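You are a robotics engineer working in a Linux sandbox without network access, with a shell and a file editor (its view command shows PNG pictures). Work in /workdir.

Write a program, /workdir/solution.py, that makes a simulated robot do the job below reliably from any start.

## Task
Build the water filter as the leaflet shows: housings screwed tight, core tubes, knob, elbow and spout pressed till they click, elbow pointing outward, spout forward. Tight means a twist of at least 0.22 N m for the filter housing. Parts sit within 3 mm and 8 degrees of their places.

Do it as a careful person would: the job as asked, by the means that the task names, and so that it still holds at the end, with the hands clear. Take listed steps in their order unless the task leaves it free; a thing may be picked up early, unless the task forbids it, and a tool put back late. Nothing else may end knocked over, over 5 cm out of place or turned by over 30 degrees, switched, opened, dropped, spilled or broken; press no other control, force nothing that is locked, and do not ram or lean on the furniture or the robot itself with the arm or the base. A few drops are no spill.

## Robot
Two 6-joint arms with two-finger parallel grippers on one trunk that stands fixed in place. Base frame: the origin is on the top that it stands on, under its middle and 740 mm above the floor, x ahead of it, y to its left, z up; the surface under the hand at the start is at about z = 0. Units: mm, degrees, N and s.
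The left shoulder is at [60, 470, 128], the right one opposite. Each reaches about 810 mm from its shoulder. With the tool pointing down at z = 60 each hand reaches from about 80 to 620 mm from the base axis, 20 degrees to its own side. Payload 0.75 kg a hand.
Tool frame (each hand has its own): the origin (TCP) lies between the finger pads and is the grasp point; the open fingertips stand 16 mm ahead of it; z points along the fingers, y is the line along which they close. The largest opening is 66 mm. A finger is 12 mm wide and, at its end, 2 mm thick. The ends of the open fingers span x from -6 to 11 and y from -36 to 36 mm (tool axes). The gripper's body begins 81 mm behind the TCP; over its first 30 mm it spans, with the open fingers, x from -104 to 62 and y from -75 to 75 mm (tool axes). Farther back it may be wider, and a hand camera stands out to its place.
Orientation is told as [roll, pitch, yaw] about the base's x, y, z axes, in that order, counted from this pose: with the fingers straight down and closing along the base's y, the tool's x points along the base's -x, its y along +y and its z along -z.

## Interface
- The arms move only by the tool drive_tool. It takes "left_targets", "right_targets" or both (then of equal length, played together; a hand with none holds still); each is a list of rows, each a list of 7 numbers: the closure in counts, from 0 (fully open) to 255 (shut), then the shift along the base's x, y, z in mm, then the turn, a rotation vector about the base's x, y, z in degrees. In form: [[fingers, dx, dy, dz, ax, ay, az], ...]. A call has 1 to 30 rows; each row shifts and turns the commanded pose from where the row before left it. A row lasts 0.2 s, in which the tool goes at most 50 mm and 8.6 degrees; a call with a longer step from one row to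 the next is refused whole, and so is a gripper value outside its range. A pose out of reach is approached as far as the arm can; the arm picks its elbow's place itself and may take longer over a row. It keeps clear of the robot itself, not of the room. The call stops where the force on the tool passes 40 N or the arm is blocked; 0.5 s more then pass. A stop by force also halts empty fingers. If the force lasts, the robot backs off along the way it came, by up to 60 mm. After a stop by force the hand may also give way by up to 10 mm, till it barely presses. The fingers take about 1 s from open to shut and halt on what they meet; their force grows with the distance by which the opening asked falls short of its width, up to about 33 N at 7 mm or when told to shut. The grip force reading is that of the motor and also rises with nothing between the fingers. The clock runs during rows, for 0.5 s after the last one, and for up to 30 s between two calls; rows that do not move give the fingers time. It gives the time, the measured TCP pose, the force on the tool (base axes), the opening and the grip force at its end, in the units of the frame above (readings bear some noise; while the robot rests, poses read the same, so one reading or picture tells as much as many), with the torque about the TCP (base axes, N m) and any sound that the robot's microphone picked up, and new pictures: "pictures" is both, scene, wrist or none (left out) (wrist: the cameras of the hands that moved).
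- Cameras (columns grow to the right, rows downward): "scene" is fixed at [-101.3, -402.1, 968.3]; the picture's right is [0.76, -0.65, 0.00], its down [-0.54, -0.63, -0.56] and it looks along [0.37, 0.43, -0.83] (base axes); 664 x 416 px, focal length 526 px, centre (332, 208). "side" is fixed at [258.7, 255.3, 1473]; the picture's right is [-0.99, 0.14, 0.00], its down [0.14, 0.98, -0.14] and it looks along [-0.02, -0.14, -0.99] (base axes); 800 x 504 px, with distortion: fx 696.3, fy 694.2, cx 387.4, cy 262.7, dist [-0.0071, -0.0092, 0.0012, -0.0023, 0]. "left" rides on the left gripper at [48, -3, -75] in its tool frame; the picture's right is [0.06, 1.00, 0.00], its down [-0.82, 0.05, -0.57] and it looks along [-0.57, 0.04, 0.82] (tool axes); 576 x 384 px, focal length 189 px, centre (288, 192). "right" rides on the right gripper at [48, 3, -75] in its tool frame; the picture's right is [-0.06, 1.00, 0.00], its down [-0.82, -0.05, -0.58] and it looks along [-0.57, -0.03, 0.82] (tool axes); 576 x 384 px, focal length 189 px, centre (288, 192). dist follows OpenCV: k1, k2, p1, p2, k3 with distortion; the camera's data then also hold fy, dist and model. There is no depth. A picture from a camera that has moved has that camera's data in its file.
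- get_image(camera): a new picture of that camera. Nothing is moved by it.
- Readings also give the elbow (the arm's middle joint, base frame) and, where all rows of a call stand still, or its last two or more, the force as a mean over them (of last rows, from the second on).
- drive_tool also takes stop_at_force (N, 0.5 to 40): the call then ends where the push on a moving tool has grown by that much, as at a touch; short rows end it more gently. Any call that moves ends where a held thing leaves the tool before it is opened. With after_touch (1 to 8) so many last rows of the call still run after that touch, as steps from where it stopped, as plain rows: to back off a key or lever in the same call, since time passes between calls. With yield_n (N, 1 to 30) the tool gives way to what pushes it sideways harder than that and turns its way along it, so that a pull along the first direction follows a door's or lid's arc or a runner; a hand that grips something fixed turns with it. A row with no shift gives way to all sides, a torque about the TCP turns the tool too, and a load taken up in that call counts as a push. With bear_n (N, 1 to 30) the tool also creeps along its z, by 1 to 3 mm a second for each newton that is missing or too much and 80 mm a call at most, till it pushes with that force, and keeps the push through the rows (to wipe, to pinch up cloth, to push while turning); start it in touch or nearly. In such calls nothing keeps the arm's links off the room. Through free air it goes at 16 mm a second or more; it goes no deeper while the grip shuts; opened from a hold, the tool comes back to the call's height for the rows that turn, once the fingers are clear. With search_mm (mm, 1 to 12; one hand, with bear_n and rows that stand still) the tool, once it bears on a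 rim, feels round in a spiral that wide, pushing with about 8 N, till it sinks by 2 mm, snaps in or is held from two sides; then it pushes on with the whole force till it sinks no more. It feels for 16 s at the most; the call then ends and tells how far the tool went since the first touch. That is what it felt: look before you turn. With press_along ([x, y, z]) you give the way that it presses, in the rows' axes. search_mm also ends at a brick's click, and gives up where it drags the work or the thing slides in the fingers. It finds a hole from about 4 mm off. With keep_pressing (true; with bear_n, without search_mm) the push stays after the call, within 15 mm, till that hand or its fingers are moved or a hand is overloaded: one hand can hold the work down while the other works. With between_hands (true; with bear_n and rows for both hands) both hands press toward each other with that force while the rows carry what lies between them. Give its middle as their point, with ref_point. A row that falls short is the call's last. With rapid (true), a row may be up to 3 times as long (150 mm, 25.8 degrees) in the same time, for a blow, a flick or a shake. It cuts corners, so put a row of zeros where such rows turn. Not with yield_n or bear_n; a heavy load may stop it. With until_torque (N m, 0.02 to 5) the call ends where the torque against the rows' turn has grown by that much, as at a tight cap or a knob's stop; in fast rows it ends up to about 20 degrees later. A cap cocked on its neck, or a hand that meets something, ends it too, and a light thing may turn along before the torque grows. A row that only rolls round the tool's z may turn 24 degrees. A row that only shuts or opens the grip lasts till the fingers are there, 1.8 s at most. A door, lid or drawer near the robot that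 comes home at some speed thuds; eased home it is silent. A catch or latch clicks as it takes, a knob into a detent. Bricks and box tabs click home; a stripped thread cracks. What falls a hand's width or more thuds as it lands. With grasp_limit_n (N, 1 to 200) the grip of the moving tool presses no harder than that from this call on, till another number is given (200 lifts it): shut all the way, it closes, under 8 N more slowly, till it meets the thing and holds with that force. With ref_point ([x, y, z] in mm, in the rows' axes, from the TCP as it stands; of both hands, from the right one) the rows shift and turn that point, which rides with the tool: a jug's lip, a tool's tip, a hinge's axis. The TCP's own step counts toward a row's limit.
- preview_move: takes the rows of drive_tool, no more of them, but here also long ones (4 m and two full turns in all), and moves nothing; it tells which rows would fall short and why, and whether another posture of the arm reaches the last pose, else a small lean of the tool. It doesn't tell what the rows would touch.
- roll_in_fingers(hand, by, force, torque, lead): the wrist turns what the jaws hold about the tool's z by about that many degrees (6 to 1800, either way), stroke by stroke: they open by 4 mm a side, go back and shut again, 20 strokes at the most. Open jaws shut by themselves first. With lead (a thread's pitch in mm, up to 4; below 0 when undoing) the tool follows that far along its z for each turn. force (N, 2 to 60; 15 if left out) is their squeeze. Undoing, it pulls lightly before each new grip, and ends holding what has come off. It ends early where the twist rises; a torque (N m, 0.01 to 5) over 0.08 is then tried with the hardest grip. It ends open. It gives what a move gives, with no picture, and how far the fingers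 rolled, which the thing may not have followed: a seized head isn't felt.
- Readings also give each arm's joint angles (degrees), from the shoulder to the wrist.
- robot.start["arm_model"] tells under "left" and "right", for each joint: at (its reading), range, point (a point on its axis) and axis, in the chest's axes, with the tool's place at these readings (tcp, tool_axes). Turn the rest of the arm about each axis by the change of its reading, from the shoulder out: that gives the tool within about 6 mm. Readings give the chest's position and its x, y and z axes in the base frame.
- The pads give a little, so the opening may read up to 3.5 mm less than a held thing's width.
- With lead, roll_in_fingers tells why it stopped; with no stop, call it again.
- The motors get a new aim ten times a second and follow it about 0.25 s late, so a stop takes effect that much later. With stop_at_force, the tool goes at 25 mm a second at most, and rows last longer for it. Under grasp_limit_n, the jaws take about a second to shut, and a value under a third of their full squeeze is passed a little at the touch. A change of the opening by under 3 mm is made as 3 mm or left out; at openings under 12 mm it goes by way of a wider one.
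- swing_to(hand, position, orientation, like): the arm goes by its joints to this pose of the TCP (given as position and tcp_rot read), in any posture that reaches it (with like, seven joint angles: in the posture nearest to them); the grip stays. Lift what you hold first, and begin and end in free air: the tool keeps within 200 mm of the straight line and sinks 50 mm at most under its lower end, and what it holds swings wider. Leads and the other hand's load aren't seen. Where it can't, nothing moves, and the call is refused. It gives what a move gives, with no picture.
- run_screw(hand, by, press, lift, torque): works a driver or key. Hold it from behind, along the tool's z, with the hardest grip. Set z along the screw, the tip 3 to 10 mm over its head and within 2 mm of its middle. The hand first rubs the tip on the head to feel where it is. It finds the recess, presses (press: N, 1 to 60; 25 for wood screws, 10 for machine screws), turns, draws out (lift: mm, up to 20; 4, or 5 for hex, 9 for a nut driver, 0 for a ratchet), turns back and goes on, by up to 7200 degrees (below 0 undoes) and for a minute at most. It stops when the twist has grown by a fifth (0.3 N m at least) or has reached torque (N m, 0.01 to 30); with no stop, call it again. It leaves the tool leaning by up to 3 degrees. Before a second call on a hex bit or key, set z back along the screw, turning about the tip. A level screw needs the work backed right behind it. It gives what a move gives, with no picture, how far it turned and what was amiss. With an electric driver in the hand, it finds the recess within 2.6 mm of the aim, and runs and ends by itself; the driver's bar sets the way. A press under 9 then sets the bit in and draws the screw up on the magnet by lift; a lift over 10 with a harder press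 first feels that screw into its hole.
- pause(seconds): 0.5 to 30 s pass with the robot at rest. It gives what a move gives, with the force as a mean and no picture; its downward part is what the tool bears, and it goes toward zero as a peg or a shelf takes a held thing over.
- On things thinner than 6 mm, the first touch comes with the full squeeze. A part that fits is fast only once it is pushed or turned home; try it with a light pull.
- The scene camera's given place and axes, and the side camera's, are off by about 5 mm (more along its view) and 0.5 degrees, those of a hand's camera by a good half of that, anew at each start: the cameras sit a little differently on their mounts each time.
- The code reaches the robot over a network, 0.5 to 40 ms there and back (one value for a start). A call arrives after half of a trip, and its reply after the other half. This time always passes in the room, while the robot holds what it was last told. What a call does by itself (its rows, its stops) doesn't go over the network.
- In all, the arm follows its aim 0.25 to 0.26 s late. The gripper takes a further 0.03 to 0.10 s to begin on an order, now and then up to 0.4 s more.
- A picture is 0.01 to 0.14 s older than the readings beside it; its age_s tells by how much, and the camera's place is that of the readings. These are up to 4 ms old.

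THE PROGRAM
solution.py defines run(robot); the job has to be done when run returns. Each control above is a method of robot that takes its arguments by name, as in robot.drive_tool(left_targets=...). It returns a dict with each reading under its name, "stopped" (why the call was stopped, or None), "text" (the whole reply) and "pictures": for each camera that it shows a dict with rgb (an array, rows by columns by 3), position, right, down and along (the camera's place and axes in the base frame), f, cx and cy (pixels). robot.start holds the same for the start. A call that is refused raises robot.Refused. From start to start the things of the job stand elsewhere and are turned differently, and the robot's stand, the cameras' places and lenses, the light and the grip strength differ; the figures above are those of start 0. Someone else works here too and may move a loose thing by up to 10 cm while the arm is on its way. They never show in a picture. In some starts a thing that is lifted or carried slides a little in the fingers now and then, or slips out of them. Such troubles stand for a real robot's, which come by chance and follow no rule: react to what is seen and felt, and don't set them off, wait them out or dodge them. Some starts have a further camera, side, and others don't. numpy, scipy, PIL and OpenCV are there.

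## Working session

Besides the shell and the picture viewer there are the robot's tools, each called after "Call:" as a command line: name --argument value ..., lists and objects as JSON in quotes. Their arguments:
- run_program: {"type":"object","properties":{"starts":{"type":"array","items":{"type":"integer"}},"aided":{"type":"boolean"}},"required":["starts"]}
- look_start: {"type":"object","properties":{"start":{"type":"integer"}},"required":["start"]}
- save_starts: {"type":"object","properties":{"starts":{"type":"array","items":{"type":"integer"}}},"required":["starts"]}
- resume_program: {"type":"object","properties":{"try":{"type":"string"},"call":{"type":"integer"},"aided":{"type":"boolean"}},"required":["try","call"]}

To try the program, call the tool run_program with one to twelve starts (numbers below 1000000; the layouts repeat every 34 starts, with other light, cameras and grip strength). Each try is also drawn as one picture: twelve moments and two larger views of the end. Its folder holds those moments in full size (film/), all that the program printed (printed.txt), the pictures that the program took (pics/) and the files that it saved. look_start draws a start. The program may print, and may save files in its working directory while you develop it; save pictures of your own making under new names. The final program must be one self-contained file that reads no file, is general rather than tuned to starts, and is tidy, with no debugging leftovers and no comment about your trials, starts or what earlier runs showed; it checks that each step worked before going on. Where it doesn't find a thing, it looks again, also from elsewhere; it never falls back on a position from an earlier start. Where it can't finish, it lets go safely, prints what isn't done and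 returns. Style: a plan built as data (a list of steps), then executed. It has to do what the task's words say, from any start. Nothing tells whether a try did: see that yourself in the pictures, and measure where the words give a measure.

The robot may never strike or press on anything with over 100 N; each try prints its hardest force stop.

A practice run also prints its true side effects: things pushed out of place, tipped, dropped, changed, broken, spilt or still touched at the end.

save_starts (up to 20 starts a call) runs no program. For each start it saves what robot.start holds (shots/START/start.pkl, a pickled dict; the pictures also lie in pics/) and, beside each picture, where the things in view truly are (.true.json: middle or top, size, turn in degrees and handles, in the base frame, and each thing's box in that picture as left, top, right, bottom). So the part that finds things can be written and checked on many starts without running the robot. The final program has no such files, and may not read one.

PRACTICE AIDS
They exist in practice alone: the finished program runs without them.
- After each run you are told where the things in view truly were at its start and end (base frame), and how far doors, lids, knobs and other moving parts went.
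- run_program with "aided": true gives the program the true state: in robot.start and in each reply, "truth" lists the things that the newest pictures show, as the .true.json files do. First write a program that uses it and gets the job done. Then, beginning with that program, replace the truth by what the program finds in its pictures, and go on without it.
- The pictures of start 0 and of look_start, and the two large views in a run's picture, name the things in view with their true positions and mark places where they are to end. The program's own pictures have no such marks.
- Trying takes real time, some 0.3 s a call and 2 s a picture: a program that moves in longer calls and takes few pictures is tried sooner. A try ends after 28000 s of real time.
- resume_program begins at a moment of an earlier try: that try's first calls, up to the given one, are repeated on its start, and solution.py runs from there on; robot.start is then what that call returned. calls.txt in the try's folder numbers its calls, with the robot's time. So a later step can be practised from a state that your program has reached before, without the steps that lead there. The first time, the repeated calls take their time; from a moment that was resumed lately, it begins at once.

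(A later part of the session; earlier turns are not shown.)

```bash
cd /workdir && cat src/view.py src/arm.py
```

```text
# ---------------------------------------------------------------- pictures and edge fitting

def camera_pose(picture):
    axes = np.array([picture["right"], picture["down"], picture["along"]], float).T
    return pose(Rotation.from_matrix(axes).as_matrix(), picture["position"])


class View:
    """A picture without distortion, scaled so that the table is (1, 1, 1), with its camera's pose T."""

    def __init__(self, picture, T=None, white=(1.0, 1.0, 1.0)):
        self.f, self.middle = float(picture["f"]), np.array([picture["cx"], picture["cy"]], float) - 0.5
        self.T = camera_pose(picture) if T is None else T
        rgb = np.ascontiguousarray(picture["rgb"])
        if picture.get("dist") is not None:
            lens = np.array([[self.f, 0, self.middle[0]], [0, picture.get("fy", self.f), self.middle[1]], [0, 0, 1]])
            square = lens.copy()
            square[1, 1] = self.f
            rgb = cv2.undistort(rgb, lens, np.array(picture["dist"], float), None, square)
        self.white = np.array(white, np.float32)
        self.image = cv2.GaussianBlur(rgb.astype(np.float32), (0, 0), 0.6) / self.white
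        self.usable = np.zeros(rgb.shape[:2], np.uint8)
        self.usable[2:-2, 2:-2] = 1

    @property
    def eye(self):
        return self.T[:3, 3]

    def balance(self, white):
        self.image, self.white = self.image * (self.white / white).astype(np.float32), np.array(white, np.float32)

    def blurred(self, pixels):
        other = copy.copy(self)
        other.image = cv2.GaussianBlur(self.image, (0, 0), pixels)
        return other

    def textured(self):
        """The picture with a fourth channel, which is 1 where it is smooth and 0.7 where it is not."""
        grey = self.image.mean(-1)
        broad = cv2.GaussianBlur(grey, (0, 0), 2.5)
        detail = np.abs(cv2.GaussianBlur(grey, (0, 0), 0.7) - broad) / np.maximum(broad, 0.5)
        return np.dstack([self.image, 1 - np.minimum(6 * cv2.GaussianBlur(detail, (0, 0), 1.5), 0.3)])

    def pixels(self, local):
        return self.middle + self.f * local[..., :2] / np.maximum(local[..., 2:], 1.0)

    def project(self, points):
        return self.pixels((np.asarray(points, float) - self.eye) @ self.T[:3, :3])

    def rays(self, pixels):
        d = np.c_[(pixels - self.middle) / self.f, np.ones(len(pixels))] @ self.T[:3, :3].T
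        return d / np.linalg.norm(d, axis=1, keepdims=True)

    def on_plane(self, pixels, z):
        d = self.rays(np.atleast_2d(np.asarray(pixels, float)))
        return self.eye + d * ((z - self.eye[2]) / np.minimum(d[:, 2:], -1e-3))

    def sees(self, pixels):
        h, w = self.usable.shape
        u, v = np.rint(np.clip(pixels[..., 0], 0, w - 1)), np.rint(np.clip(pixels[..., 1], 0, h - 1))
        return self.usable[v.astype(int), u.astype(int)] > 0

    def colours(self, pixels):
        flat = np.clip(pixels.reshape(-1, 2), -5, 5000).astype(np.float32)
        grid = np.zeros((-(-max(len(flat), 1) // 1024) * 1024, 2), np.float32)
        grid[:len(flat)] = flat
        out = cv2.remap(self.image, grid.reshape(-1, 1024, 2), None, cv2.INTER_LINEAR, borderMode=cv2.BORDER_REPLICATE)
        return out.reshape(-1, 3)[:len(flat)].reshape(*pixels.shape[:-1], 3)


def peaks(profiles, shifts, preference=1.0):
    """Place and height of the best peak of each column; the rows are half a pixel apart."""
    inner = profiles[1:-1]
    worth = np.minimum(inner, 2.0) * ((inner >= profiles[:-2]) & (inner > profiles[2:])) * preference
    row, column = worth.argmax(0) + 1, np.arange(profiles.shape[1])
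    a, b, c = (profiles[row + k, column] for k in (-1, 0, 1))
    return shifts[row] + 0.25 * np.clip((a - c) / np.minimum(a - 2 * b + c, -1e-6), -1, 1), b * (worth.max(0) > 0)


class Edges:
    """The edges of one body that a view should show, with the change of colour expected across each."""

    def __init__(self, view, body, others=(), spacing=2.5, stride=1.0):
        self.view, self.body, self.stride = view, body, stride
        points, ways, owner = body.outline(view.eye, spacing / view.f)
        world = apply(body.T, points)
        pixels = view.project(world)
        along = view.project(world + 0.2 * ways @ body.T[:3, :3].T) - pixels
        keep = view.sees(pixels) & ((world - view.eye) @ view.T[:3, 2] > 15) & (np.abs(along).sum(1) > 1e-4)
        points, owner, world, pixels, along = points[keep], owner[keep], world[keep], pixels[keep], along[keep]
        normal = np.c_[-along[:, 1], along[:, 0]] / np.linalg.norm(along, axis=1, keepdims=True)
        n, scene = len(points), [body, *others]
        offsets = np.array([-0.1, 0.1, -1.3, 1.3])[:, None, None]
        depth, colour, who = cast(scene, view.eye, view.rays((pixels + offsets * normal).reshape(-1, 2)))
        depth, colour, who = depth.reshape(4, n), np.minimum(colour, 255 / view.white).reshape(4, n, 3), who.reshape(4, n)
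        far = np.linalg.norm(world - view.eye, axis=1)
        radius = np.array([getattr(s, "radius", 0.0) for s in body.solids])[owner]
        slack = 1.0 + 0.004 * far + 1.3 * np.sqrt(0.2 * radius * far / view.f)
        mine = ((np.abs(depth[:2] - far) < slack) & (who[:2] == 0)).any(0) & (depth[:2].min(0) > far - slack)
        fine, change = colour[1] - colour[0], colour[3] - colour[2]
        size = np.linalg.norm(change, axis=1)
        plain = (size > 0.17) & (np.sum(fine * change, axis=1) > 0.4 * size ** 2)
        rim = (who[0] != who[1]) | (np.abs(depth[0] - depth[1]) > 2 * slack + 2)
        shiny = np.array([is_shiny(solid) for solid in body.solids])[owner]
        vague = rim & (shiny | ((size < 0.4) & (np.ptp(change, axis=1) < 0.12) & (colour[2].min(1) > 0.6)))
        size[vague], change[vague] = 0.25, 0.25 / np.sqrt(3)
        normal[vague & (depth[1] < depth[0])] *= -1
        keep = mine & (vague | (plain & ~shiny))
        self.points, self.normal, self.owner, self.size = points[keep], normal[keep], owner[keep], size[keep]
        self.change, self.unknown = change[keep] / size[keep, None], vague[keep]
        self.found, self.weight = pixels[keep], np.zeros(keep.sum())

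    def __len__(self):
        return len(self.points)

    def strength(self, pixels):
        """How well the picture shows the expected step at these pixels (edges on the last axis but one)."""
        beyond = self.view.colours(pixels + self.stride * self.normal)
        step = beyond - self.view.colours(pixels - self.stride * self.normal)
        signed = np.sum(step * self.change, axis=-1)
        signed -= 0.5 * np.linalg.norm(step - signed[..., None] * self.change, axis=-1)
        if self.unknown.any():
            some = self.unknown
            outside = pixels[..., some, None, :] + self.normal[some, None] * (self.stride + np.array([[1.2], [2.6]]))
            rough = np.linalg.norm(self.view.colours(outside) - beyond[..., some, None, :], axis=-1).max(-1)
            signed[..., some] = np.linalg.norm(step[..., some, :], axis=-1) - 0.02 - rough
        return signed / (0.1 + 0.3 * self.size) * self.view.sees(pixels)

    def support(self, poses):
        """Share of the edges that the picture shows, for each of several poses of the body."""
        if not len(self):
            return np.zeros(len(poses))
        poses = inv(self.view.T) @ np.asarray(poses)
        local = self.points @ poses[:, :3, :3].transpose(0, 2, 1) + poses[:, None, :3, 3]
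        return np.clip(self.strength(self.view.pixels(local)), -0.3, 1).mean(1)

    def match(self, T, width):
        """Look across each edge for its place in the picture, with the body at T."""
        if not len(self):
            return
        pixels = self.view.project(apply(T, self.points))
        shifts = np.arange(-width - 0.5, width + 0.75, 0.5)
        profile = self.strength(pixels + shifts[:, None, None] * self.normal)
        shift, height = peaks(profile, shifts, np.exp(-0.5 * (shifts[1:-1, None] / width) ** 2))
        self.found, self.weight = pixels + shift[:, None] * self.normal, np.clip((height - 0.15) / 0.6, 0, 1)

    def misses(self, T, camera=None):
        """Pixel distance of each matched edge from the model's, with the body at T."""
        relative = inv(self.view.T if camera is None else camera) @ T
        return np.sum((self.view.pixels(apply(relative, self.points)) - self.found) * self.normal, axis=1)

    def agreement(self, T, slack):
        return float(np.sum(np.minimum(2 * self.weight, 1) * (np.abs(self.misses(T)) < slack)))


def solve(misses, weights, x, prior, scale, rounds=3):
    """Robust Gauss-Newton: make misses(x) small, with x known to within prior of zero."""
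    x, known = np.array(x, float), np.diag(1.0 / np.asarray(prior, float) ** 2)
    steps = np.diag(np.minimum(np.asarray(prior, float), 1.0) * 1e-3)
    r = misses(x)
    J = np.array([(misses(x + s) - r) / s.sum() for s in steps]).T
    for _ in range(rounds):
        w = weights / (1 + (r / scale) ** 2) ** 2
        information = (J.T * w) @ J + known
        change = -np.linalg.solve(information, J.T @ (w * r) + known @ x)
        x, r = x + change, r + J @ change
    return x, information


def fit(views, body, others, prior, begin=None, widths=(4, 2.5, 1.5, 1.5), place=None, slack=1.0):
    """Refine a body's pose on the edges in the views. Returns the pose, and the count of edges that agree and in all."""
    place = place or (lambda x: nudged(body.T, x, body.centre))
    x = np.zeros(len(prior)) if begin is None else begin
    for turn_index, width in enumerate(widths):
        if turn_index != len(widths) - 1:
            sets = [e for e in (Edges(v, body.moved(place(x)), others) for v in views) if len(e)]
        if not sets:
            return body.T, 0.0, 0
        for edges in sets:
            edges.match(place(x), width)
        x, _ = solve(lambda y: np.concatenate([e.misses(place(y)) for e in sets]),
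                     np.concatenate([e.weight for e in sets]), x, prior, 0.6 * width, 4)
    return place(x), sum(e.agreement(place(x), slack) for e in sets), sum(len(e) for e in sets)


# ---------------------------------------------------------------- the arms

PAD_X, FINGERTIP, FULL_OPENING = 3.0, 16.0, 66.0
STIFFNESS = np.array([90.0, 165.0, 180.0, 22.0, 55.0, 12.0])
JITTER = np.array([0.08, 0.1, 0.1, 0.12, 0.12, 0.12])
LOWEST, HIGHEST = np.array([-170, -98, 24, -110, 12, -166]), np.array([170, 66, 170, 110, 121, 166])


class Interrupted(Exception):
    """The robot ended a move early."""


def hand_spheres(opening):
    """Spheres (x, y, z, radius) in the tool frame that cover the fingers and then the hand."""
    finger = []
    for z in (15.0, 10.0, 3.0, -6.0, -18.0, -33.0, -50.0, -68.0):
        back = min(FINGERTIP - z, 66) / 66
        radius = 1.0 + 4.0 * back
        for x in np.linspace(-0.5 - 21 * back, 7.4 + 12 * back, 3):
            finger += [(x, opening / 2 + y, z, radius) for y in (radius + 5 * back ** 2, 1 + 25 * back)]
    finger = np.array(finger)
    bar = [(x, y, -92, 23) for x in (-8, 8) for y in (-60, -40, -20, 0, 20, 40, 60)]
    rest = [(54, 0, -83, 25), (-92, 0, -120, 36), (-55, 0, -125, 22), (0, 0, -130, 42), (0, 0, -165, 42), (0, 0, -200, 45)]
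    return np.vstack([finger, finger * (1, -1, 1, 1), bar, rest])


def reading(reply, hand):
    return pose(Rotation.from_euler("xyz", reply[hand + "_tcp_rot"], degrees=True).as_matrix() @ TOOL_DOWN,
                reply[hand + "_position"])


class Arm:
    """Moves one soft arm to true poses: it allows for the joints' offsets, sag and friction, and learns the latter."""

    def __init__(self, robot, hand):
        self.robot, self.hand, self.reply = robot, hand, robot.start
        self.kin = Kinematics(robot.start, hand)
        self.side = np.sign(self.kin.shoulder[1])
        self.offset, self.learnt = np.zeros(6), {1: np.zeros(6), -1: np.zeros(6)}
        self.aim = reading(robot.start, hand)
        self.mount = inv(self.aim) @ camera_pose(robot.start["pictures"][hand])
        self.closure, self.heard = 0.0, ""
        self.part, self.grip, self.pinch, self.carried = None, None, None, None

    @property
    def q(self):
        return self.kin.inverse(reading(self.reply, self.hand)) + self.offset

    @property
    def T(self):
        return self.kin.forward(self.q)

    @property
    def width(self):
        return self.reply[self.hand + "_width"]

    def allows(self, q):
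        return np.all((q - self.offset > LOWEST) & (q - self.offset < HIGHEST), axis=-1)

    def body(self):
        """The moving links, as they stand."""
        q = self.q
        T, points, _ = self.kin.chain(q)
        knee = self.kin.shoulder + turn(EZ, q[0]) @ turn(EY, q[1]) @ EZ * 300
        solids = [rod(points[0], knee, 25, BLACK), rod(knee, points[2], 42, BLACK), rod(points[2], points[3], 34, BLACK),
                  Tube(44, -235, -111, BLACK, 0, T), Box((-30, -80, -111), (64, 80, -50), BLACK, T),
                  Box((-125, -28, -150), (-30, 28, -88), BLACK, T), Box((-14, -50, -50), (18, 50, 18), BLACK, T)]
        return Body(self.hand + " arm", solids, np.eye(4))

    def lag(self, q, way):
        """How far each joint's command has to lead to move it that way (+1 or -1), or to hold it (0)."""
        lever = self.kin.upper * np.sin(np.radians(q[1] + self.kin.crank)) + self.kin.fore * np.sin(np.radians(q[1] + q[2]))
        up = np.array([0.11, 0.6 - 0.0018 * lever, 0.1, 0.21, 0.17, 0.18]) + self.learnt[1]
        down = np.array([-0.11, -0.45 - 0.0041 * lever, -0.75, -0.21, -0.3, -0.18]) + self.learnt[-1]
        return (up + down) / 2 + way * (up - down) / 2

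    def learn(self, way, before):
        """Correct the friction bands from where a free move came to rest."""
        q = self.q
        lag = self.kin.inverse(self.aim) + self.offset - q
        moved = way * (q - before) > 0.15
        beyond = np.maximum(lag - self.lag(q, 1), 0) + np.minimum(lag - self.lag(q, -1), 0)
        error = np.clip(np.where(moved, lag - self.lag(q, way), beyond), -1.5, 1.5)
        gain = np.where(np.abs(error) > 0.4, 0.7, 0.35)
        for edge in (1, -1):
            self.learnt[edge] += error * gain * np.where(np.where(moved, way, np.sign(beyond)) == edge, 1.0, 0.4)

    def note(self, reply):
        self.reply = reply
        self.heard += "".join(line for line in reply["text"].split("\n") if line.startswith("heard"))
        told = [l for l in reply["text"].split("\n") if not l.startswith(("left", "right", "chest", "t:", "stops so", "picture"))]  # dbg
        if told: trace("TOLD", *told)  # dbg
        if "commanded pose is now the measured one" in reply["text"]:
            self.aim = reading(reply, self.hand)
        return reply

    def play(self, commands, picture=False, still=0, **options):
        """Send joint commands as rows, and then some rows that stand still."""
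        rows, aim = [], self.aim
        for q in commands:
            T = self.kin.forward(q - self.offset)
            step, aim = difference(T, aim), T
            count = int(max(np.linalg.norm(step[:3]) / 48, np.linalg.norm(step[3:]) / 8.4)) + 1
            rows += [[self.closure, *(step / count).tolist()]] * count
        rows += [[self.closure] + [0.0] * 6] * still
        for first in range(0, len(rows), 30):
            some = rows[first:first + 30]
            shown = "wrist" if picture and first + 30 >= len(rows) else "none"
            for row in some:
                self.aim = nudged(self.aim, np.array(row[1:]))
            reply = self.note(self.robot.drive_tool(**{self.hand + "_targets": some}, pictures=shown, **options))
            if reply["stopped"] or "out of reach" in reply["text"]:
                raise Interrupted(reply["stopped"] or "out of reach")

    def swing(self, T):
        """Go by the joints to a pose as it is read, which also makes the commanded pose known."""
        angles = Rotation.from_matrix(T[:3, :3] @ TOOL_DOWN).as_euler("xyz", degrees=True)
        self.aim = T
        self.note(self.robot.swing_to(hand=self.hand, position=T[:3, 3].tolist(), orientation=angles.tolist()))

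    def follow(self, path, picture=False, free=True, **options):
        """Pass through joint poses, taking up each joint's friction before it has to move or turn back."""
        commands, last, way, turned_at = [], self.q, np.zeros(6), self.q
        for index, q in enumerate(path):
            change = q - last
            ahead = path[min(index + 2, len(path) - 1)] - last
            new = np.where(np.abs(change) > 0.08, np.sign(change), np.where(np.abs(ahead) > 0.12, np.sign(ahead), way))
            if index == 0 or new[1] != way[1]:
                commands.append(last + self.lag(last, new))
            turned_at = np.where(new != way, last, turned_at)
            commands.append(q + self.lag(q, new))
            last, way = q, new
        self.play(commands, picture, still=int(picture), **options)
        if free:
            self.learn(way, turned_at)

    def line(self, goal, step=20.0, start=None):
        """Joint poses along the straight way to a tool pose."""
        T = self.T if start is None else start
        change = difference(goal, T)
        count = int(max(np.linalg.norm(change[:3]) / step, np.linalg.norm(change[3:]) / 7)) + 1
        return [self.kin.inverse(nudged(T, change * k / count)) for k in range(1, count + 1)]

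    def nudge(self, goal, point, tolerance, free=True):
        """One small step toward a tool pose, with the joints that bring a point of the tool there most surely."""
        q, T = self.q, self.T
        J = np.radians(self.kin.jacobian(q))
        J = np.vstack([J[:3] + np.cross(J[3:].T, T[:3, :3] @ point).T, np.degrees(J[3:])]) / tolerance[:, None]
        wanted, options = difference(goal, T, point) / tolerance, []
        for chosen in itertools.product((0, 1), repeat=6):
            A = J * chosen
            change = np.linalg.solve(A.T @ A + 0.05 * np.eye(6), A.T @ wanted)
            options.append((np.sum((A @ change - wanted) ** 2) + 0.6 * np.sum((A * JITTER) ** 2) + 1e3 * (not any(chosen)), change))
        change = min(options, key=lambda option: option[0])[1]
        way = np.sign(change) * (np.abs(change) > 1e-6)
        self.play([q + self.lag(q, way), q + change + self.lag(q, way)])
        if free:
            self.learn(way, q)

    def settle(self, goal, point=(0, 0, 0), across=0.6, height=1.5, lean=0.8, tries=5):
        """Nudge until a point of the tool is where the goal has it. Returns the distance that is left sideways."""
        tolerance = np.array([across, across, height, lean, lean, 2 * lean])
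        for attempt in range(tries + 1):
            error = difference(goal, self.T, point)
            trace("settle", attempt, error)  # dbg
            scaled = error / tolerance / (1 + 0.15 * attempt)
            if attempt == tries or max(np.hypot(*scaled[:2]), np.abs(scaled[2:]).max()) < 1:
                return np.hypot(*error[:2])
            self.nudge(goal, point, tolerance)

    def push(self, goal, force, point=(0, 0, 0), rows=4):
        """Lean toward a tool pose and beyond it, so that a point of the tool would press there with a force (N, base axes)."""
        start, q = self.q, self.kin.inverse(goal)
        torque = self.kin.jacobian(q).T @ np.r_[force, np.cross(goal[:3, :3] @ point, force)] / 1000
        change = q + np.degrees(torque / STIFFNESS) - start
        lead = self.lag(q, np.clip(change / 0.3, -1, 1))
        now = self.kin.inverse(self.aim) + self.offset - lead - start
        done = np.clip(now @ change / max(change @ change, 1e-6), 0, 1)
        self.play([start + lead + change * share for share in np.linspace(done, 1, rows + 1)], still=1)

    def relax(self):
        """Let the arm rest where it is, pressing on nothing."""
        self.play([self.q + self.lag(self.q, 0)])

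    def open_to(self, opening):
        """Set the opening for the rows to come."""
        self.closure = float(np.clip(255 * (1 - opening / FULL_OPENING), 0, 255))

    def fingers(self, opening, picture=False):
        self.open_to(opening)
        self.play([], picture, still=2)

    def rub(self, point, reach):
        """Zigzag a point of the tool over a patch with the waist and the wrist, while it goes on pressing."""
        q, middle = self.q, self.kin.inverse(self.aim) + self.offset
        J = np.radians(self.kin.jacobian(q))
        levers = np.linalg.norm((J[:3] + np.cross(J[3:].T, self.T[:3, :3] @ point).T)[:2], axis=0)
        middle[0] = q[0] + self.lag(q, 0)[0]
        commands = np.tile(middle, (int(11 * reach) + 2, 1))
        commands[:-2, 0] += np.linspace(-1, 1, len(commands) - 2) * (reach / levers[0] + 0.15)
        commands[:-2, 4] += np.resize([1, 1, 0, -1, -1, 0], len(commands) - 2) * (reach / max(levers[4], 2) + 0.45)
        self.play(commands)

    def roll(self, degrees, pace, **options):
        """Turn the tool about its own z by so many degrees a row. Returns whether a torque stopped it."""
        count = int(abs(degrees) / pace) + 1
        row = [self.closure, 0.0, 0.0, 0.0, *(self.aim[:3, 2] * degrees / count).tolist()]
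        self.aim = self.aim @ spun(degrees)
        return bool(self.note(self.robot.drive_tool(**{self.hand + "_targets": [row] * count}, **options))["stopped"])

    def twist(self):
        """The torque with which the tool turns something about its z."""
        return -float(np.dot(self.reply[self.hand + "_wrist_torque"], self.T[:3, 2]))
```

```bash
cd /workdir && cat src/plan.py src/sight.py src/place.py
```

```text
# ---------------------------------------------------------------- choosing grasps and ways

TURNS = np.array([spun(a) for a in range(0, 360, 15)])
FAR = 25.0


def robot_fixtures(arms):
    """The parts of the robot that stand on the table: its mast and the arms' feet."""
    mast = [Tube(50, 0, 36, GREY), Tube(42, 36, 110, BLACK), rod((0, 0, 90), (-180, 0, 640), 26, BLACK)]
    feet = [Tube(108, 0, 16, BLACK), Tube(60, 16, 160, BLACK), Box((-200, -48, 0), (0, 48, 58), BLACK)]
    return [Body("mast", mast, np.eye(4))] + [Body("foot", feet, at(*arm.kin.shoulder[:2])) for arm in arms]


def clearances(bodies, poses, spheres):
    """For each pose of a set of spheres, their least distance (up to FAR) from the table and from each body.
    What is only vaguely known never counts as touched."""
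    points = spheres[:, :3] @ poses[:, :3, :3].transpose(0, 2, 1) + poses[:, None, :3, 3]
    flat, radii = points.reshape(-1, 3), np.tile(spheres[:, 3], len(poses))
    least = [np.minimum((points[..., 2] - spheres[:, 3]).min(1), FAR)]
    for body in bodies:
        away = flat - apply(body.T, body.centre)
        near = np.flatnonzero(np.einsum("ij,ij->i", away, away) < (body.reach + radii + FAR) ** 2)
        if len(near):
            gaps = np.full(len(flat), FAR)
            gaps[near] = np.minimum(body.gap(flat[near], FAR + radii[near]) - radii[near], FAR)
            least.append(np.maximum(gaps.reshape(len(poses), -1).min(1), -np.inf if isinstance(body, Body) else 1.0))
    return np.array(least).T


def self_clearance(arm, poses, q):
    """How far the hand stays from its own forearm and upper arm."""
    spheres = hand_spheres(FULL_OPENING)[-20:-3]
    points = spheres[:, :3] @ poses[:, :3, :3].transpose(0, 2, 1) + poses[:, None, :3, 3]
    yaw, lean = np.radians(q[:, 0]), np.radians(q[:, 1] + arm.kin.crank)
    elbow = arm.kin.shoulder + arm.kin.upper * np.c_[np.sin(lean) * np.cos(yaw), np.sin(lean) * np.sin(yaw), np.cos(lean)]
    wrist = poses[:, :3, 3] - poses[:, :3, 2] * arm.kin.hand
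    least = np.full(len(poses), np.inf)
    for a, b in ((elbow, 0.2 * elbow + 0.8 * wrist), (arm.kin.shoulder + 0 * elbow, elbow)):
        along, to = (b - a)[:, None], points - a[:, None]
        share = np.clip(np.sum(to * along, -1) / np.sum(along * along, -1), 0, 1)
        least = np.minimum(least, (np.linalg.norm(to - share[..., None] * along, axis=-1) - spheres[:, 3] - 30).min(1))
    return least


class Grasps:
    """All ways to hold a kind of part: tool poses in its frame, by class (grip and tilt) and by turn about its axis."""

    def __init__(self, kind):
        self.classes = [(grip, tilt) for grip in kind.grips for tilt in grip.tilts]
        self.tools = np.array([TURNS @ hand_pose((0, grip.aside, grip.height), 0, tilt) @ at(-PAD_X, 0, grip.depth - FINGERTIP)
                               for grip, tilt in self.classes])
        itself = Body(kind.name, kind.solids, at(0, 0, 1000))
        self.cost = np.full(self.tools.shape[:2], np.inf)
        for row, (grip, _) in enumerate(self.classes):
            self.cost[row, clearances([itself], itself.T @ self.tools[row], hand_spheres(grip.width + 2)).min(1) > 0.3] = grip.cost


def approach_opening(grip):
    return min(grip.width + 16, FULL_OPENING)


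def release_opening(grip):
    return min(grip.width + 10, FULL_OPENING)


def pose_costs(arm, tools, opening, rise, bodies):
    """What it costs an arm to stand at each tool pose and that much above it; infinite where it can't."""
    raised = at(0, 0, rise) @ tools
    q, above = arm.kin.inverse(tools), arm.kin.inverse(raised)
    tilt = np.degrees(np.arccos(np.clip(-tools[:, 2, 2], -1, 1)))
    good = np.flatnonzero(arm.allows(q) & arm.allows(above) & (tilt < 96) & (np.abs(tools[:, 2, 1]) < 0.13))
    cost = np.full(len(tools), np.inf)
    if len(good):
        q, above, tilt = q[good], above[good], tilt[good]
        gaps = clearances(bodies, tools[good], hand_spheres(opening))
        own = np.minimum(self_clearance(arm, tools[good], q), self_clearance(arm, raised[good], above))
        price = (tilt / 35) ** 2 + np.sum(2 * np.clip(1 - gaps[:, 1:] / 10, 0, 1) ** 2, axis=1)
        price += (np.maximum(45 - above[:, 2], 0) / 16) ** 2 + (np.maximum(30 - q[:, 4], 0) / 12) ** 2
        price += (np.maximum(tools[good, 2, :3] @ arm.mount[:3, 2] + 0.55, 0) / 0.4) ** 2
        price += (q[:, 3] / 70) ** 2 + 0.3 * (q[:, 5] / 120) ** 2 + 2 * np.clip(1 - own / 20, 0, 1) ** 2
        cost[good] = np.where((gaps.min(1) > 0.8) & (own > 3), price, np.inf)
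    return cost


def grasp_costs(arm, kind, T, opening, rise, bodies):
    """The cost of each of a kind's grasps, with the part at T."""
    grasps, costs = kind.grasps, np.full(kind.grasps.cost.shape, np.inf)
    for grip in (grip for grip in kind.grips if T[2, 2] > 0.9 or grip.tilts is ACROSS):
        rows = [k for k, (other, _) in enumerate(grasps.classes) if other is grip]
        usable = np.isfinite(grasps.cost[rows])
        some = np.full(usable.shape, np.inf)
        some[usable] = pose_costs(arm, T @ grasps.tools[rows][usable], opening(grip), rise, bodies)
        costs[rows] = some
    return costs


@dataclass
class Transfer:
    """A way to take a part, and where to put it down first if it can't go straight to its place."""
    cost: float
    arm: Arm
    part: Part
    grasp: tuple
    stopover: np.ndarray


class Ways:
    """For each arm and grasp of a part: what it costs to take it, and to get it to its place from there on."""

    def __init__(self, arms, part, take, leave):
        self.arms, self.part, self.take = arms, part, take + part.kind.grasps.cost
        self.leave, self.over, self.stopovers = self.leaving(leave), np.zeros(leave.shape, int), [None]

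    def leaving(self, costs):
        """A round part may be left with any turn."""
        return np.broadcast_to(costs.min(2, keepdims=True), costs.shape) if self.part.kind.round else costs

    def widen(self, stopovers):
        """Also allow for putting the part down at one of these poses and taking it anew."""
        known = self.leave + self.part.kind.grasps.cost
        for T, costs in stopovers:
            onward = self.leaving(costs) + (costs + known).min() + 2
            self.over[onward < self.leave] = len(self.stopovers)
            self.leave = np.minimum(self.leave, onward)
            self.stopovers.append(T)

    def best(self):
        total = self.take + self.leave
        index = np.unravel_index(total.argmin(), total.shape)
        return Transfer(total[index], self.arms[index[0]], self.part, index[1:], self.stopovers[self.over[index]])


def part_spheres(part):
    """Spheres that cover a part, in its own frame."""
    spheres = []
    for solid in part.solids:
        size = min(solid.radius, 9.0)
        for z in np.linspace(solid.z0, solid.z1, int((solid.z1 - solid.z0) / 14) + 2):
            ring = TURNS[::3, :3, 0] * (solid.radius - 0.5 * size) + z * EZ if solid.radius > 9 else [z * EZ]
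            spheres += [(*p, 0.7 * size) for p in apply(solid.frame, ring)]
    return np.array(spheres)


def lifted(arm, q, level):
    """The joint pose with the tool raised to a level, and drawn in if the arm is too short for that."""
    T = arm.kin.forward(q)
    T[2, 3] = max(T[2, 3], level)
    inward = -turn(EZ, q[0]) @ EX
    for shift in sorted(range(-200, 300, 10), key=abs):
        up = arm.kin.inverse(at(*(inward * shift)) @ T)
        if arm.allows(up):
            return up
    return q


def between(arm, a, b, step=38.0):
    """Joint poses from a to b, at most a row apart."""
    shares = np.linspace(0, 1, 9)
    poses = [arm.kin.forward(a + (b - a) * s) for s in shares]
    steps = np.array([difference(B, A) for A, B in zip(poses, poses[1:])])
    count = int(8 * max(np.linalg.norm(steps[:, :3], axis=1).max() / step, np.linalg.norm(steps[:, 3:], axis=1).max() / 7.6)) + 1
    return [a + (b - a) * k / count for k in range(1, count + 1)]


def route(arm, goal, bodies, margin=20.0):
    """A way to a tool pose: up as far as is needed, across, and down."""
    start, end = arm.q, arm.kin.inverse(goal)
    spheres = hand_spheres(max(arm.width, FULL_OPENING * (1 - arm.closure / 255)))
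    if arm.part:
        held = part_spheres(arm.part)
        spheres = np.vstack([spheres, np.c_[apply(arm.carried, held[:, :3]), held[:, 3]]])
    if np.linalg.norm(goal[:2, 3] - arm.T[:2, 3]) > 120:
        bodies = bodies + [Body("loose things", [Box((-900, -900, 0), (900, 900, 60), GREY)], np.eye(4))]
    options = []
    for level in np.arange(min(arm.T[2, 3], goal[2, 3]), 420, 20):
        a, b = lifted(arm, start, level), lifted(arm, end, level)
        across = np.array([a] + between(arm, a, b, 18))
        poses = np.array([arm.kin.forward(q) for q in across])
        gap = min(clearances(bodies, poses, spheres).min(), self_clearance(arm, poses, across).min() + margin)
        options.append((min(gap, margin) - 1e-3 * level, a, b))
        if gap >= margin:
            break
    gap, a, b = max(options, key=lambda option: option[0])
    if gap < 15: trace("route", round(gap, 1), len(options))  # dbg
    legs = [(start, a, 30), (a, b, 38), (b, end, 25)]
    return [q for p, r, step in legs if np.abs(p - r).max() > 1e-6 for q in between(arm, p, r, step)] or [end]


def backed_off(tool, part, clear):
    """A tool pose drawn back and up until its fingers are clear of a part by so much."""
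    poses = np.array([at(*unit(EZ - tool[:3, 2]) * way) @ tool for way in range(6, 160, 2)])
    return poses[np.argmax(clearances([part], poses, hand_spheres(0)).min(1) >= clear)]


# ---------------------------------------------------------------- the cameras

FINGER_OUTLINE = np.array([(21.1, 29.8, -48), (8.3, 0.5, 16.8), (-1.4, 0, 15.3), (-27.2, 7.1, -56)])


def finger_outline(width, side):
    """Corners of one finger's silhouette, in the tool frame."""
    return (FINGER_OUTLINE + (0, width / 2, 0)) * (1, side, 1)


def table_colour(views):
    """The usual colour of the work top in some views of one camera."""
    x, y = np.meshgrid(np.arange(60, 480, 12.0), np.arange(-400, 400, 12.0))
    points, samples = np.c_[x.ravel(), y.ravel(), 0 * x.ravel()], []
    for view in views:
        pixels = view.project(points)
        samples.append(view.colours(pixels[view.sees(pixels)]) * view.white)
    samples = np.vstack(samples)
    plain = (samples.min(1) > 0.6 * samples.max(1)) & (samples.mean(1) > 40)
    return np.percentile(samples[plain], 45, axis=0) if plain.sum() > 20 else views[0].white


def hide_fingers(view, tool, width):
    for side in (1, -1):
        corners = view.project(apply(tool, finger_outline(width, side)))
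        border = view.middle[0] + 400 * side
        polygon = np.vstack([(border, corners[0, 1] - 25), corners, (corners[3, 0], 500), (border, 500)]).astype(np.int32)
        cv2.fillPoly(view.usable, [polygon], 0)
        cv2.polylines(view.usable, [polygon], True, 0, 5)


def hide_bodies(view, bodies):
    h, w = view.usable.shape
    u, v = np.meshgrid(np.arange(4, w, 8.0), np.arange(4, h, 8.0))
    covered = (cast(bodies, view.eye, view.rays(np.c_[u.ravel(), v.ravel()]))[2] >= 0).reshape(u.shape).astype(np.uint8)
    view.usable[cv2.resize(cv2.dilate(covered, np.ones((3, 3))), (w, h), interpolation=cv2.INTER_NEAREST) > 0] = 0


def fit_mount(views, mount, width):
    """A hand camera's true pose in its tool frame, from the outline of the fingers. Returns it and how sure it is."""
    view = copy.copy(views[0])
    view.image, view.T = np.median([v.image for v in views], axis=0), mount
    points, ways = [], []
    for side in (1, -1):
        corners = finger_outline(width, side)
        for a, b, shares in zip(corners, corners[1:], ((0.15, 0.93, 16), (0.25, 0.75, 4), (0.06, 0.9, 16))):
            points.append(a + np.linspace(*shares)[:, None] * (b - a))
            ways += [side * unit(b - a)] * shares[2]
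    points, x = np.vstack(points), np.zeros(6)
    for reach in (16, 10, 5, 3, 2):
        view.T = nudged(mount, x)
        pixels = view.project(points)
        along = view.project(points + 0.2 * np.array(ways)) - pixels
        normal = np.c_[-along[:, 1], along[:, 0]] / np.linalg.norm(along, axis=1, keepdims=True)
        shifts = np.arange(-reach, reach + 0.1, 0.5)
        grey = {d: view.colours(pixels + (shifts[:, None, None] + d) * normal).mean(-1) for d in (-2, -1, 1, 2)}
        shift, height = peaks((grey[1] - grey[-1]) * (grey[-2] < 0.45 * grey[2]), shifts)
        found = pixels + shift[:, None] * normal
        x, information = solve(lambda y: np.sum((view.pixels(apply(inv(nudged(mount, y)), points)) - found) * normal, axis=1),
                               2.0 * (height > 0.12), x, (3, 3, 3, 0.3, 0.3, 0.3), 0.3 * reach)
    trace("mount", x, np.mean(height > 0.12))  # dbg
    return nudged(mount, x)


def locate(view, body, others, reach):
    """A body's pose as one hand camera sees it, when the camera's aim may be off by reach pixels."""
    coarse = view.blurred(1.2)
    edges, shifts = Edges(coarse, body, others, 5, stride=2), np.arange(-reach, reach + 1, 3) / view.f
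    turns = Rotation.from_rotvec([(a, b, roll) for a in shifts for b in shifts for roll in np.radians((-6, -3, 0, 3, 6))]).as_matrix()
    poses = view.T @ np.array([pose(R) for R in turns]) @ inv(view.T) @ body.T
    best = body.moved(poses[edges.support(poses).argmax()])
    return fit([view], best, others, (20, 20, 20, 8, 8, 8), widths=(6, 4, 3, 2, 1.5, 1.5))


def calibrate(arms, base, sightings):
    """Fit the joints' offsets and the base's place to sightings of it: (arm, joint readings, base's pose in the camera)."""
    def place(x):
        return nudged(base.T, np.array([x[0], x[1], 0, 0, 0, x[2]]))

    def misses(x):
        offsets = dict(zip(arms, x[3:].reshape(-1, 6)))
        return np.concatenate([difference(arm.kin.forward(q + offsets[arm]) @ arm.mount @ seen, place(x), (0, 0, BASE_TOP))
                               / (1, 1, 1, 0.35, 0.35, 0.3) for arm, q, seen in sightings])

    x = np.r_[0, 0, 0, np.concatenate([arm.offset for arm in arms])]
    for scale in (30, 8, 3, 3):
        x, _ = solve(misses, 1.0, x, [12, 12, 3] + [2, 0.8, 0.8, 4, 2.5, 4] * len(arms), scale)
    for arm, offset in zip(arms, x[3:].reshape(-1, 6)):
        arm.offset = offset
    trace("calibrated", len(sightings), x, misses(x).reshape(-1, 6).std(0))  # dbg
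    return place(x)


# ---------------------------------------------------------------- the work place

BASE_LOOKS = [(0, 40, 210, 0), (50, 90, 180, 15), (90, 10, 210, -10), (0, -20, 230, -15),
              (-50, 100, 180, 20), (-90, 10, 210, -10), (0, 160, 180, 30)]
TABLE_LOOKS = [((300, 430), -80, 0, 240, -8), ((400, 290), -50, 20, 230, 0), ((130, 220), 0, 0, 230, -8), ((420, 130), 30, 20, 230, 0)]
SEARCH_ORDER = ("ring", "tube", "housing", "green cartridge", "black cartridge", "white cartridge",
                "disc", "valve", "strainer", "knob", "elbow", "spout")
NEAR_LOOKS = [(0, 50, 190, 0), (70, 70, 170, 5), (-70, 70, 170, 5), (0, -40, 200, -15), (0, 140, 160, 15)]
OUTER_LOOK = ((300, 600), 60, 20, 230, 0)


class Failure(Exception):
    """A step did not work out."""


class Workplace:
    """What is known of the table and of the cameras that look at it."""

    def __init__(self, robot):
        self.robot = robot
        self.arms = [Arm(robot, hand) for hand in HANDS]
        self.fixtures = robot_fixtures(self.arms)
        self.base, self.rack = Body("base", base_solids()), Body("rack", rack_solids())
        self.leaflet = Body("leaflet", leaflet_solids())
        self.parts, self.surroundings = [], None
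        self.white, self.chance = {}, np.random.default_rng(0)

    def things(self, without=()):
        """All that stands on the table."""
        known = [self.base, self.rack, self.leaflet, *self.parts]
        held = [arm.part for arm in self.arms]
        return [body for body in known if body.T is not None and body not in without and body not in held]

    def standing(self, without=()):
        """All that a hand has to keep clear of, but for the other arm."""
        return self.things(without) + self.fixtures + [self.surroundings] * (self.surroundings is not None)

    def obstacles(self, arm):
        return self.standing() + [other.body() for other in self.arms if other is not arm]

    def parking(self, arm):
        return hand_pose((290, arm.kin.shoulder[1] + 30 * arm.side, 290))

    def park(self, arms):
        for arm in arms:
            if np.linalg.norm(arm.T[:3, 3] - self.parking(arm)[:3, 3]) > 40:
                arm.follow(route(arm, self.parking(arm), self.obstacles(arm)))

    def go(self, arm, goal, picture=False):
        """Move an arm through free air, with the other one out of its way."""
        self.park([other for other in self.arms if other is not arm])
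        arm.follow(route(arm, goal, self.obstacles(arm)), picture)

    def view(self, camera, reply):
        """A picture with its true camera pose, in which the robot is blanked out."""
        arm = next((arm for arm in self.arms if arm.hand == camera), None)
        view = View(reply["pictures"][camera], arm and arm.T @ arm.mount, self.white.get(camera, (100, 100, 100)))
        hide_bodies(view, self.fixtures + [other.body() for other in self.arms if other is not arm])
        if arm:
            hide_fingers(view, arm.T, arm.width)
            view.arm, view.readings = arm, arm.q - arm.offset
        return view

    def look_at(self, arm, point, bearing, back, height, tilt):
        """A hand camera's view of a point, from a bearing that is counted from the way the arm reaches there."""
        shoulder = arm.kin.shoulder[:2]
        facing = (turn(EZ, heading(point - shoulder) + bearing * arm.side) @ EX)[:2]
        place = np.clip(point - back * facing, (120, -600), (450, 600))
        for radius in sorted(range(200, 520, 20), key=lambda r: abs(r - np.linalg.norm(place - shoulder))):
            p = shoulder + radius * unit(place - shoulder)
            goal = hand_pose((*p, height), heading(place + 120 * facing - p), tilt)
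            q = arm.kin.inverse(goal)
            if (arm.allows(q) and q[2] > 35 and self_clearance(arm, goal[None], q[None])[0] > 15
                    and clearances(self.fixtures, goal[None], hand_spheres(FULL_OPENING)).min() > 20):
                self.go(arm, goal, picture=True)
                return [self.view(arm.hand, arm.reply)]
        return []

    def fixed_views(self):
        views = []
        for camera in ("scene", "side"):
            if camera in self.robot.start["pictures"]:
                view = self.view(camera, self.robot.get_image(camera=camera))
                view.balance(table_colour([view]))
                views.append(view)
        return views

    def survey(self):
        for arm in self.arms:
            arm.swing(self.parking(arm))
        fixed = self.fixed_views()
        likeness, self.base.T = candidates(Overhead(fixed, step=5), self.base.moved(np.eye(4)), range(0, 360, 5), 1)[0]
        trace("base", likeness, self.base.T[:3, 3], heading(self.base.T[:3, 0]))  # dbg
        views, of_base = list(fixed), []
        for arm in self.arms:
            own = []
            for point, *look in [OUTER_LOOK] * int(arm.side > 0) + TABLE_LOOKS:
                own += self.look_at(arm, np.array(point) * (1, arm.side), *look)
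            for look in BASE_LOOKS:
                of_base += self.look_at(arm, self.base.T[:2, 3], *look)
            own += [view for view in of_base if view.arm is arm]
            self.white[arm.hand] = table_colour(own)
            for view in own:
                view.balance(self.white[arm.hand])
            arm.mount = fit_mount(own, arm.mount, arm.width)
            views += own
        sightings = []
        for view in of_base:
            arm = view.arm
            view.T = arm.kin.forward(view.readings + arm.offset) @ arm.mount
            T, agreed, count = locate(view, self.base, [], 30 if sum(s[0] is arm for s in sightings) < 3 else 12)
            trace("sighting", arm.hand, int(agreed), count, difference(T, self.base.T))  # dbg
            if count > 100 and agreed > 0.62 * count:
                sightings.append((arm, view.readings, inv(view.T) @ T))
                self.base.T = calibrate(self.arms, self.base, sightings)
        for view in views[len(fixed):]:
            view.T = view.arm.kin.forward(view.readings + view.arm.offset) @ view.arm.mount
        for view in fixed:
            T = fit([view], self.base, [], (5, 5, 8, 0.5, 0.5, 0.5), widths=(7, 5, 3, 2, 1.5),
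                    place=lambda x: view.T @ inv(nudged(view.T, x)) @ self.base.T)[0]
            view.T = self.base.T @ inv(T) @ view.T
        return views

    def find_furniture(self, views):
        """Find the rack and the leaflet."""
        overhead = Overhead(views, step=5)
        overhead.explain([self.base])
        guesses = candidates(overhead, self.rack.moved(np.eye(4)), range(0, 180, 5), 2)
        tried = [examine(views, self.rack.moved(T @ spun(half)), [self.base], (8, 8, 0.5, 0.2, 0.2, 3), (7, 4, 2.5, 2))
                 for _, T in guesses for half in (0, 180)]
        score, self.rack.T = max(tried, key=lambda found: found[0])
        guess = self.leaflet.moved(at(545, 80))
        poses = spread(guess.T, range(-90, 91, 6), range(-300, 301, 8), range(-10, 11, 5))
        guess.T = sweep(views[:2] + nearest_views(views[2:], guess, 3), guess, [], poses)
        self.leaflet.T = examine(views, guess, [], (8, 8, 0.5, 0.2, 0.5, 3))[1]
        trace("rack", score, self.rack.T[:3, 3], heading(self.rack.T[:3, 0]), "leaflet", self.leaflet.T[:3, 3])  # dbg

    def level(self, point):
        """Height of the top that lies under a point."""
        for body, top in ((self.base, BASE_TOP), (self.rack, RACK_TOP)):
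            if body.solids[0].gap(apply(inv(body.T), [(point[0], point[1], top - 3)]))[0] < 0:
                return top
        return 0.0

    def racked(self, kind):
        """Where the rack holds parts of a kind."""
        if kind.name == "spout":
            return [self.rack.T @ at(*RACK_PEG, RACK_TOP) @ spun(yaw) for yaw in range(0, 360, 20)]
        return [self.rack.T @ at(*place) for place in {"ring": RACK_RINGS, "tube": RACK_TUBES}.get(kind.name, [])]

    def resting(self, overhead, kind, rest, count):
        """Where parts of a kind seem to rest in some way, each with its likeness."""
        turns = [0] if kind.round and abs(rest[2, 2]) > 0.9 else ALL_TURNS
        part = Part(kind, rest)
        return [(likeness, at(0, 0, self.level(apply(T, part.centre))) @ T)
                for likeness, T in candidates(overhead, part, turns, count) if likeness > 0.25]

    def weigh(self, views, kind, likeness, guess):
        """How well some views bear out a guessed part, and its refined pose."""
        if is_shiny(kind.solids[0]):
            score, T = examine(views, Part(kind, guess), self.things(), (6, 6, 4, 5, 5, 8))
            return score + 0.8 * np.clip(likeness - 0.55, -0.1, 0.15), T
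        tried = [examine(views, Part(kind, guess), self.things())]
        if not kind.round and 0.18 < tried[0][0] < 0.6:
            tried += [examine(views, Part(kind, guess @ spun(yaw)), self.things()) for yaw in range(30, 360, 30)]
        return max(tried, key=lambda option: option[0])

    def discover(self, overhead, kind, wanted, least=0.38):
        """Add up to so many parts of a kind, from those that the views show and that are not yet known."""
        tried, found = [], []
        for rest in [None] + kind.rests:
            guesses = [(0.55, T) for T in self.racked(kind)] if rest is None else self.resting(overhead, kind, rest, wanted + 8)
            for likeness, guess in guesses:
                if sum(score > 0.62 for score, _ in found) < wanted:
                    tried.append(self.weigh(overhead.views, kind, likeness, guess))
                    found = []
                    for score, T in sorted(tried, key=lambda option: -option[0]):
                        part = Part(kind, T)
                        rivals = [other for other in self.parts if other in self.things()] + [other for _, other in found]
                        if score > least and not any(overlap(part, rival) for rival in rivals):
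                            found.append((score, part))
            if sum(score > (0.62 if rest is not None else 0.45) for score, _ in found) >= wanted:
                break
        trace("discover", kind.name, [(round(float(a), 2), *apply(p.T, p.centre).round().astype(int).tolist()) for a, p in found[:5]], np.sort([a for a, _ in tried])[::-1][:8])  # dbg
        parts = [part for _, part in found[:wanted]]
        self.parts += parts
        overhead.explain(parts)
        return parts

    def find_parts(self, views, needed):
        overhead = Overhead(views)
        overhead.explain(self.things() + self.fixtures)
        self.surroundings = Surroundings(overhead)
        overhead.explain_surroundings()
        for name in SEARCH_ORDER:
            if name in needed:
                self.discover(overhead, KINDS[name], needed.count(name))

    def search_near(self, kind, point):
        """Look for a part within about a hand's length of a point."""
        views = []
        for arm in sorted(self.arms, key=lambda arm: abs(np.linalg.norm(point[:2] - arm.kin.shoulder[:2]) - 330))[:1]:
            for look in NEAR_LOOKS:
                views += self.look_at(arm, point[:2], *look)
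                if len(views) > 1:
                    overhead = Overhead(views, (point[:2] - 200, point[:2] + 200))
                    overhead.explain(self.things() + self.fixtures)
                    if self.discover(overhead, kind, 1, 0.55 if len(views) < 4 else 0.42):
                        return True
        return False

    def search_table(self, kind):
        """Look for a part all over the table."""
        views = []
        for arm in self.arms:
            for point, *look in [OUTER_LOOK] * int(arm.side > 0) + TABLE_LOOKS:
                views += self.look_at(arm, np.array(point) * (1, arm.side) + self.chance.uniform(-40, 40, 2), *look)
            views += self.look_at(arm, self.base.T[:2, 3], *BASE_LOOKS[0])
        self.park(self.arms)
        overhead = Overhead(self.fixed_views() + views)
        overhead.explain(self.things() + self.fixtures)
        overhead.explain_surroundings()
        guesses = self.discover(overhead, kind, 3, 0.2)
        self.parts = [part for part in self.parts if part not in guesses]
        return any(self.search_near(kind, apply(guess.T, guess.centre)) for guess in guesses)
```

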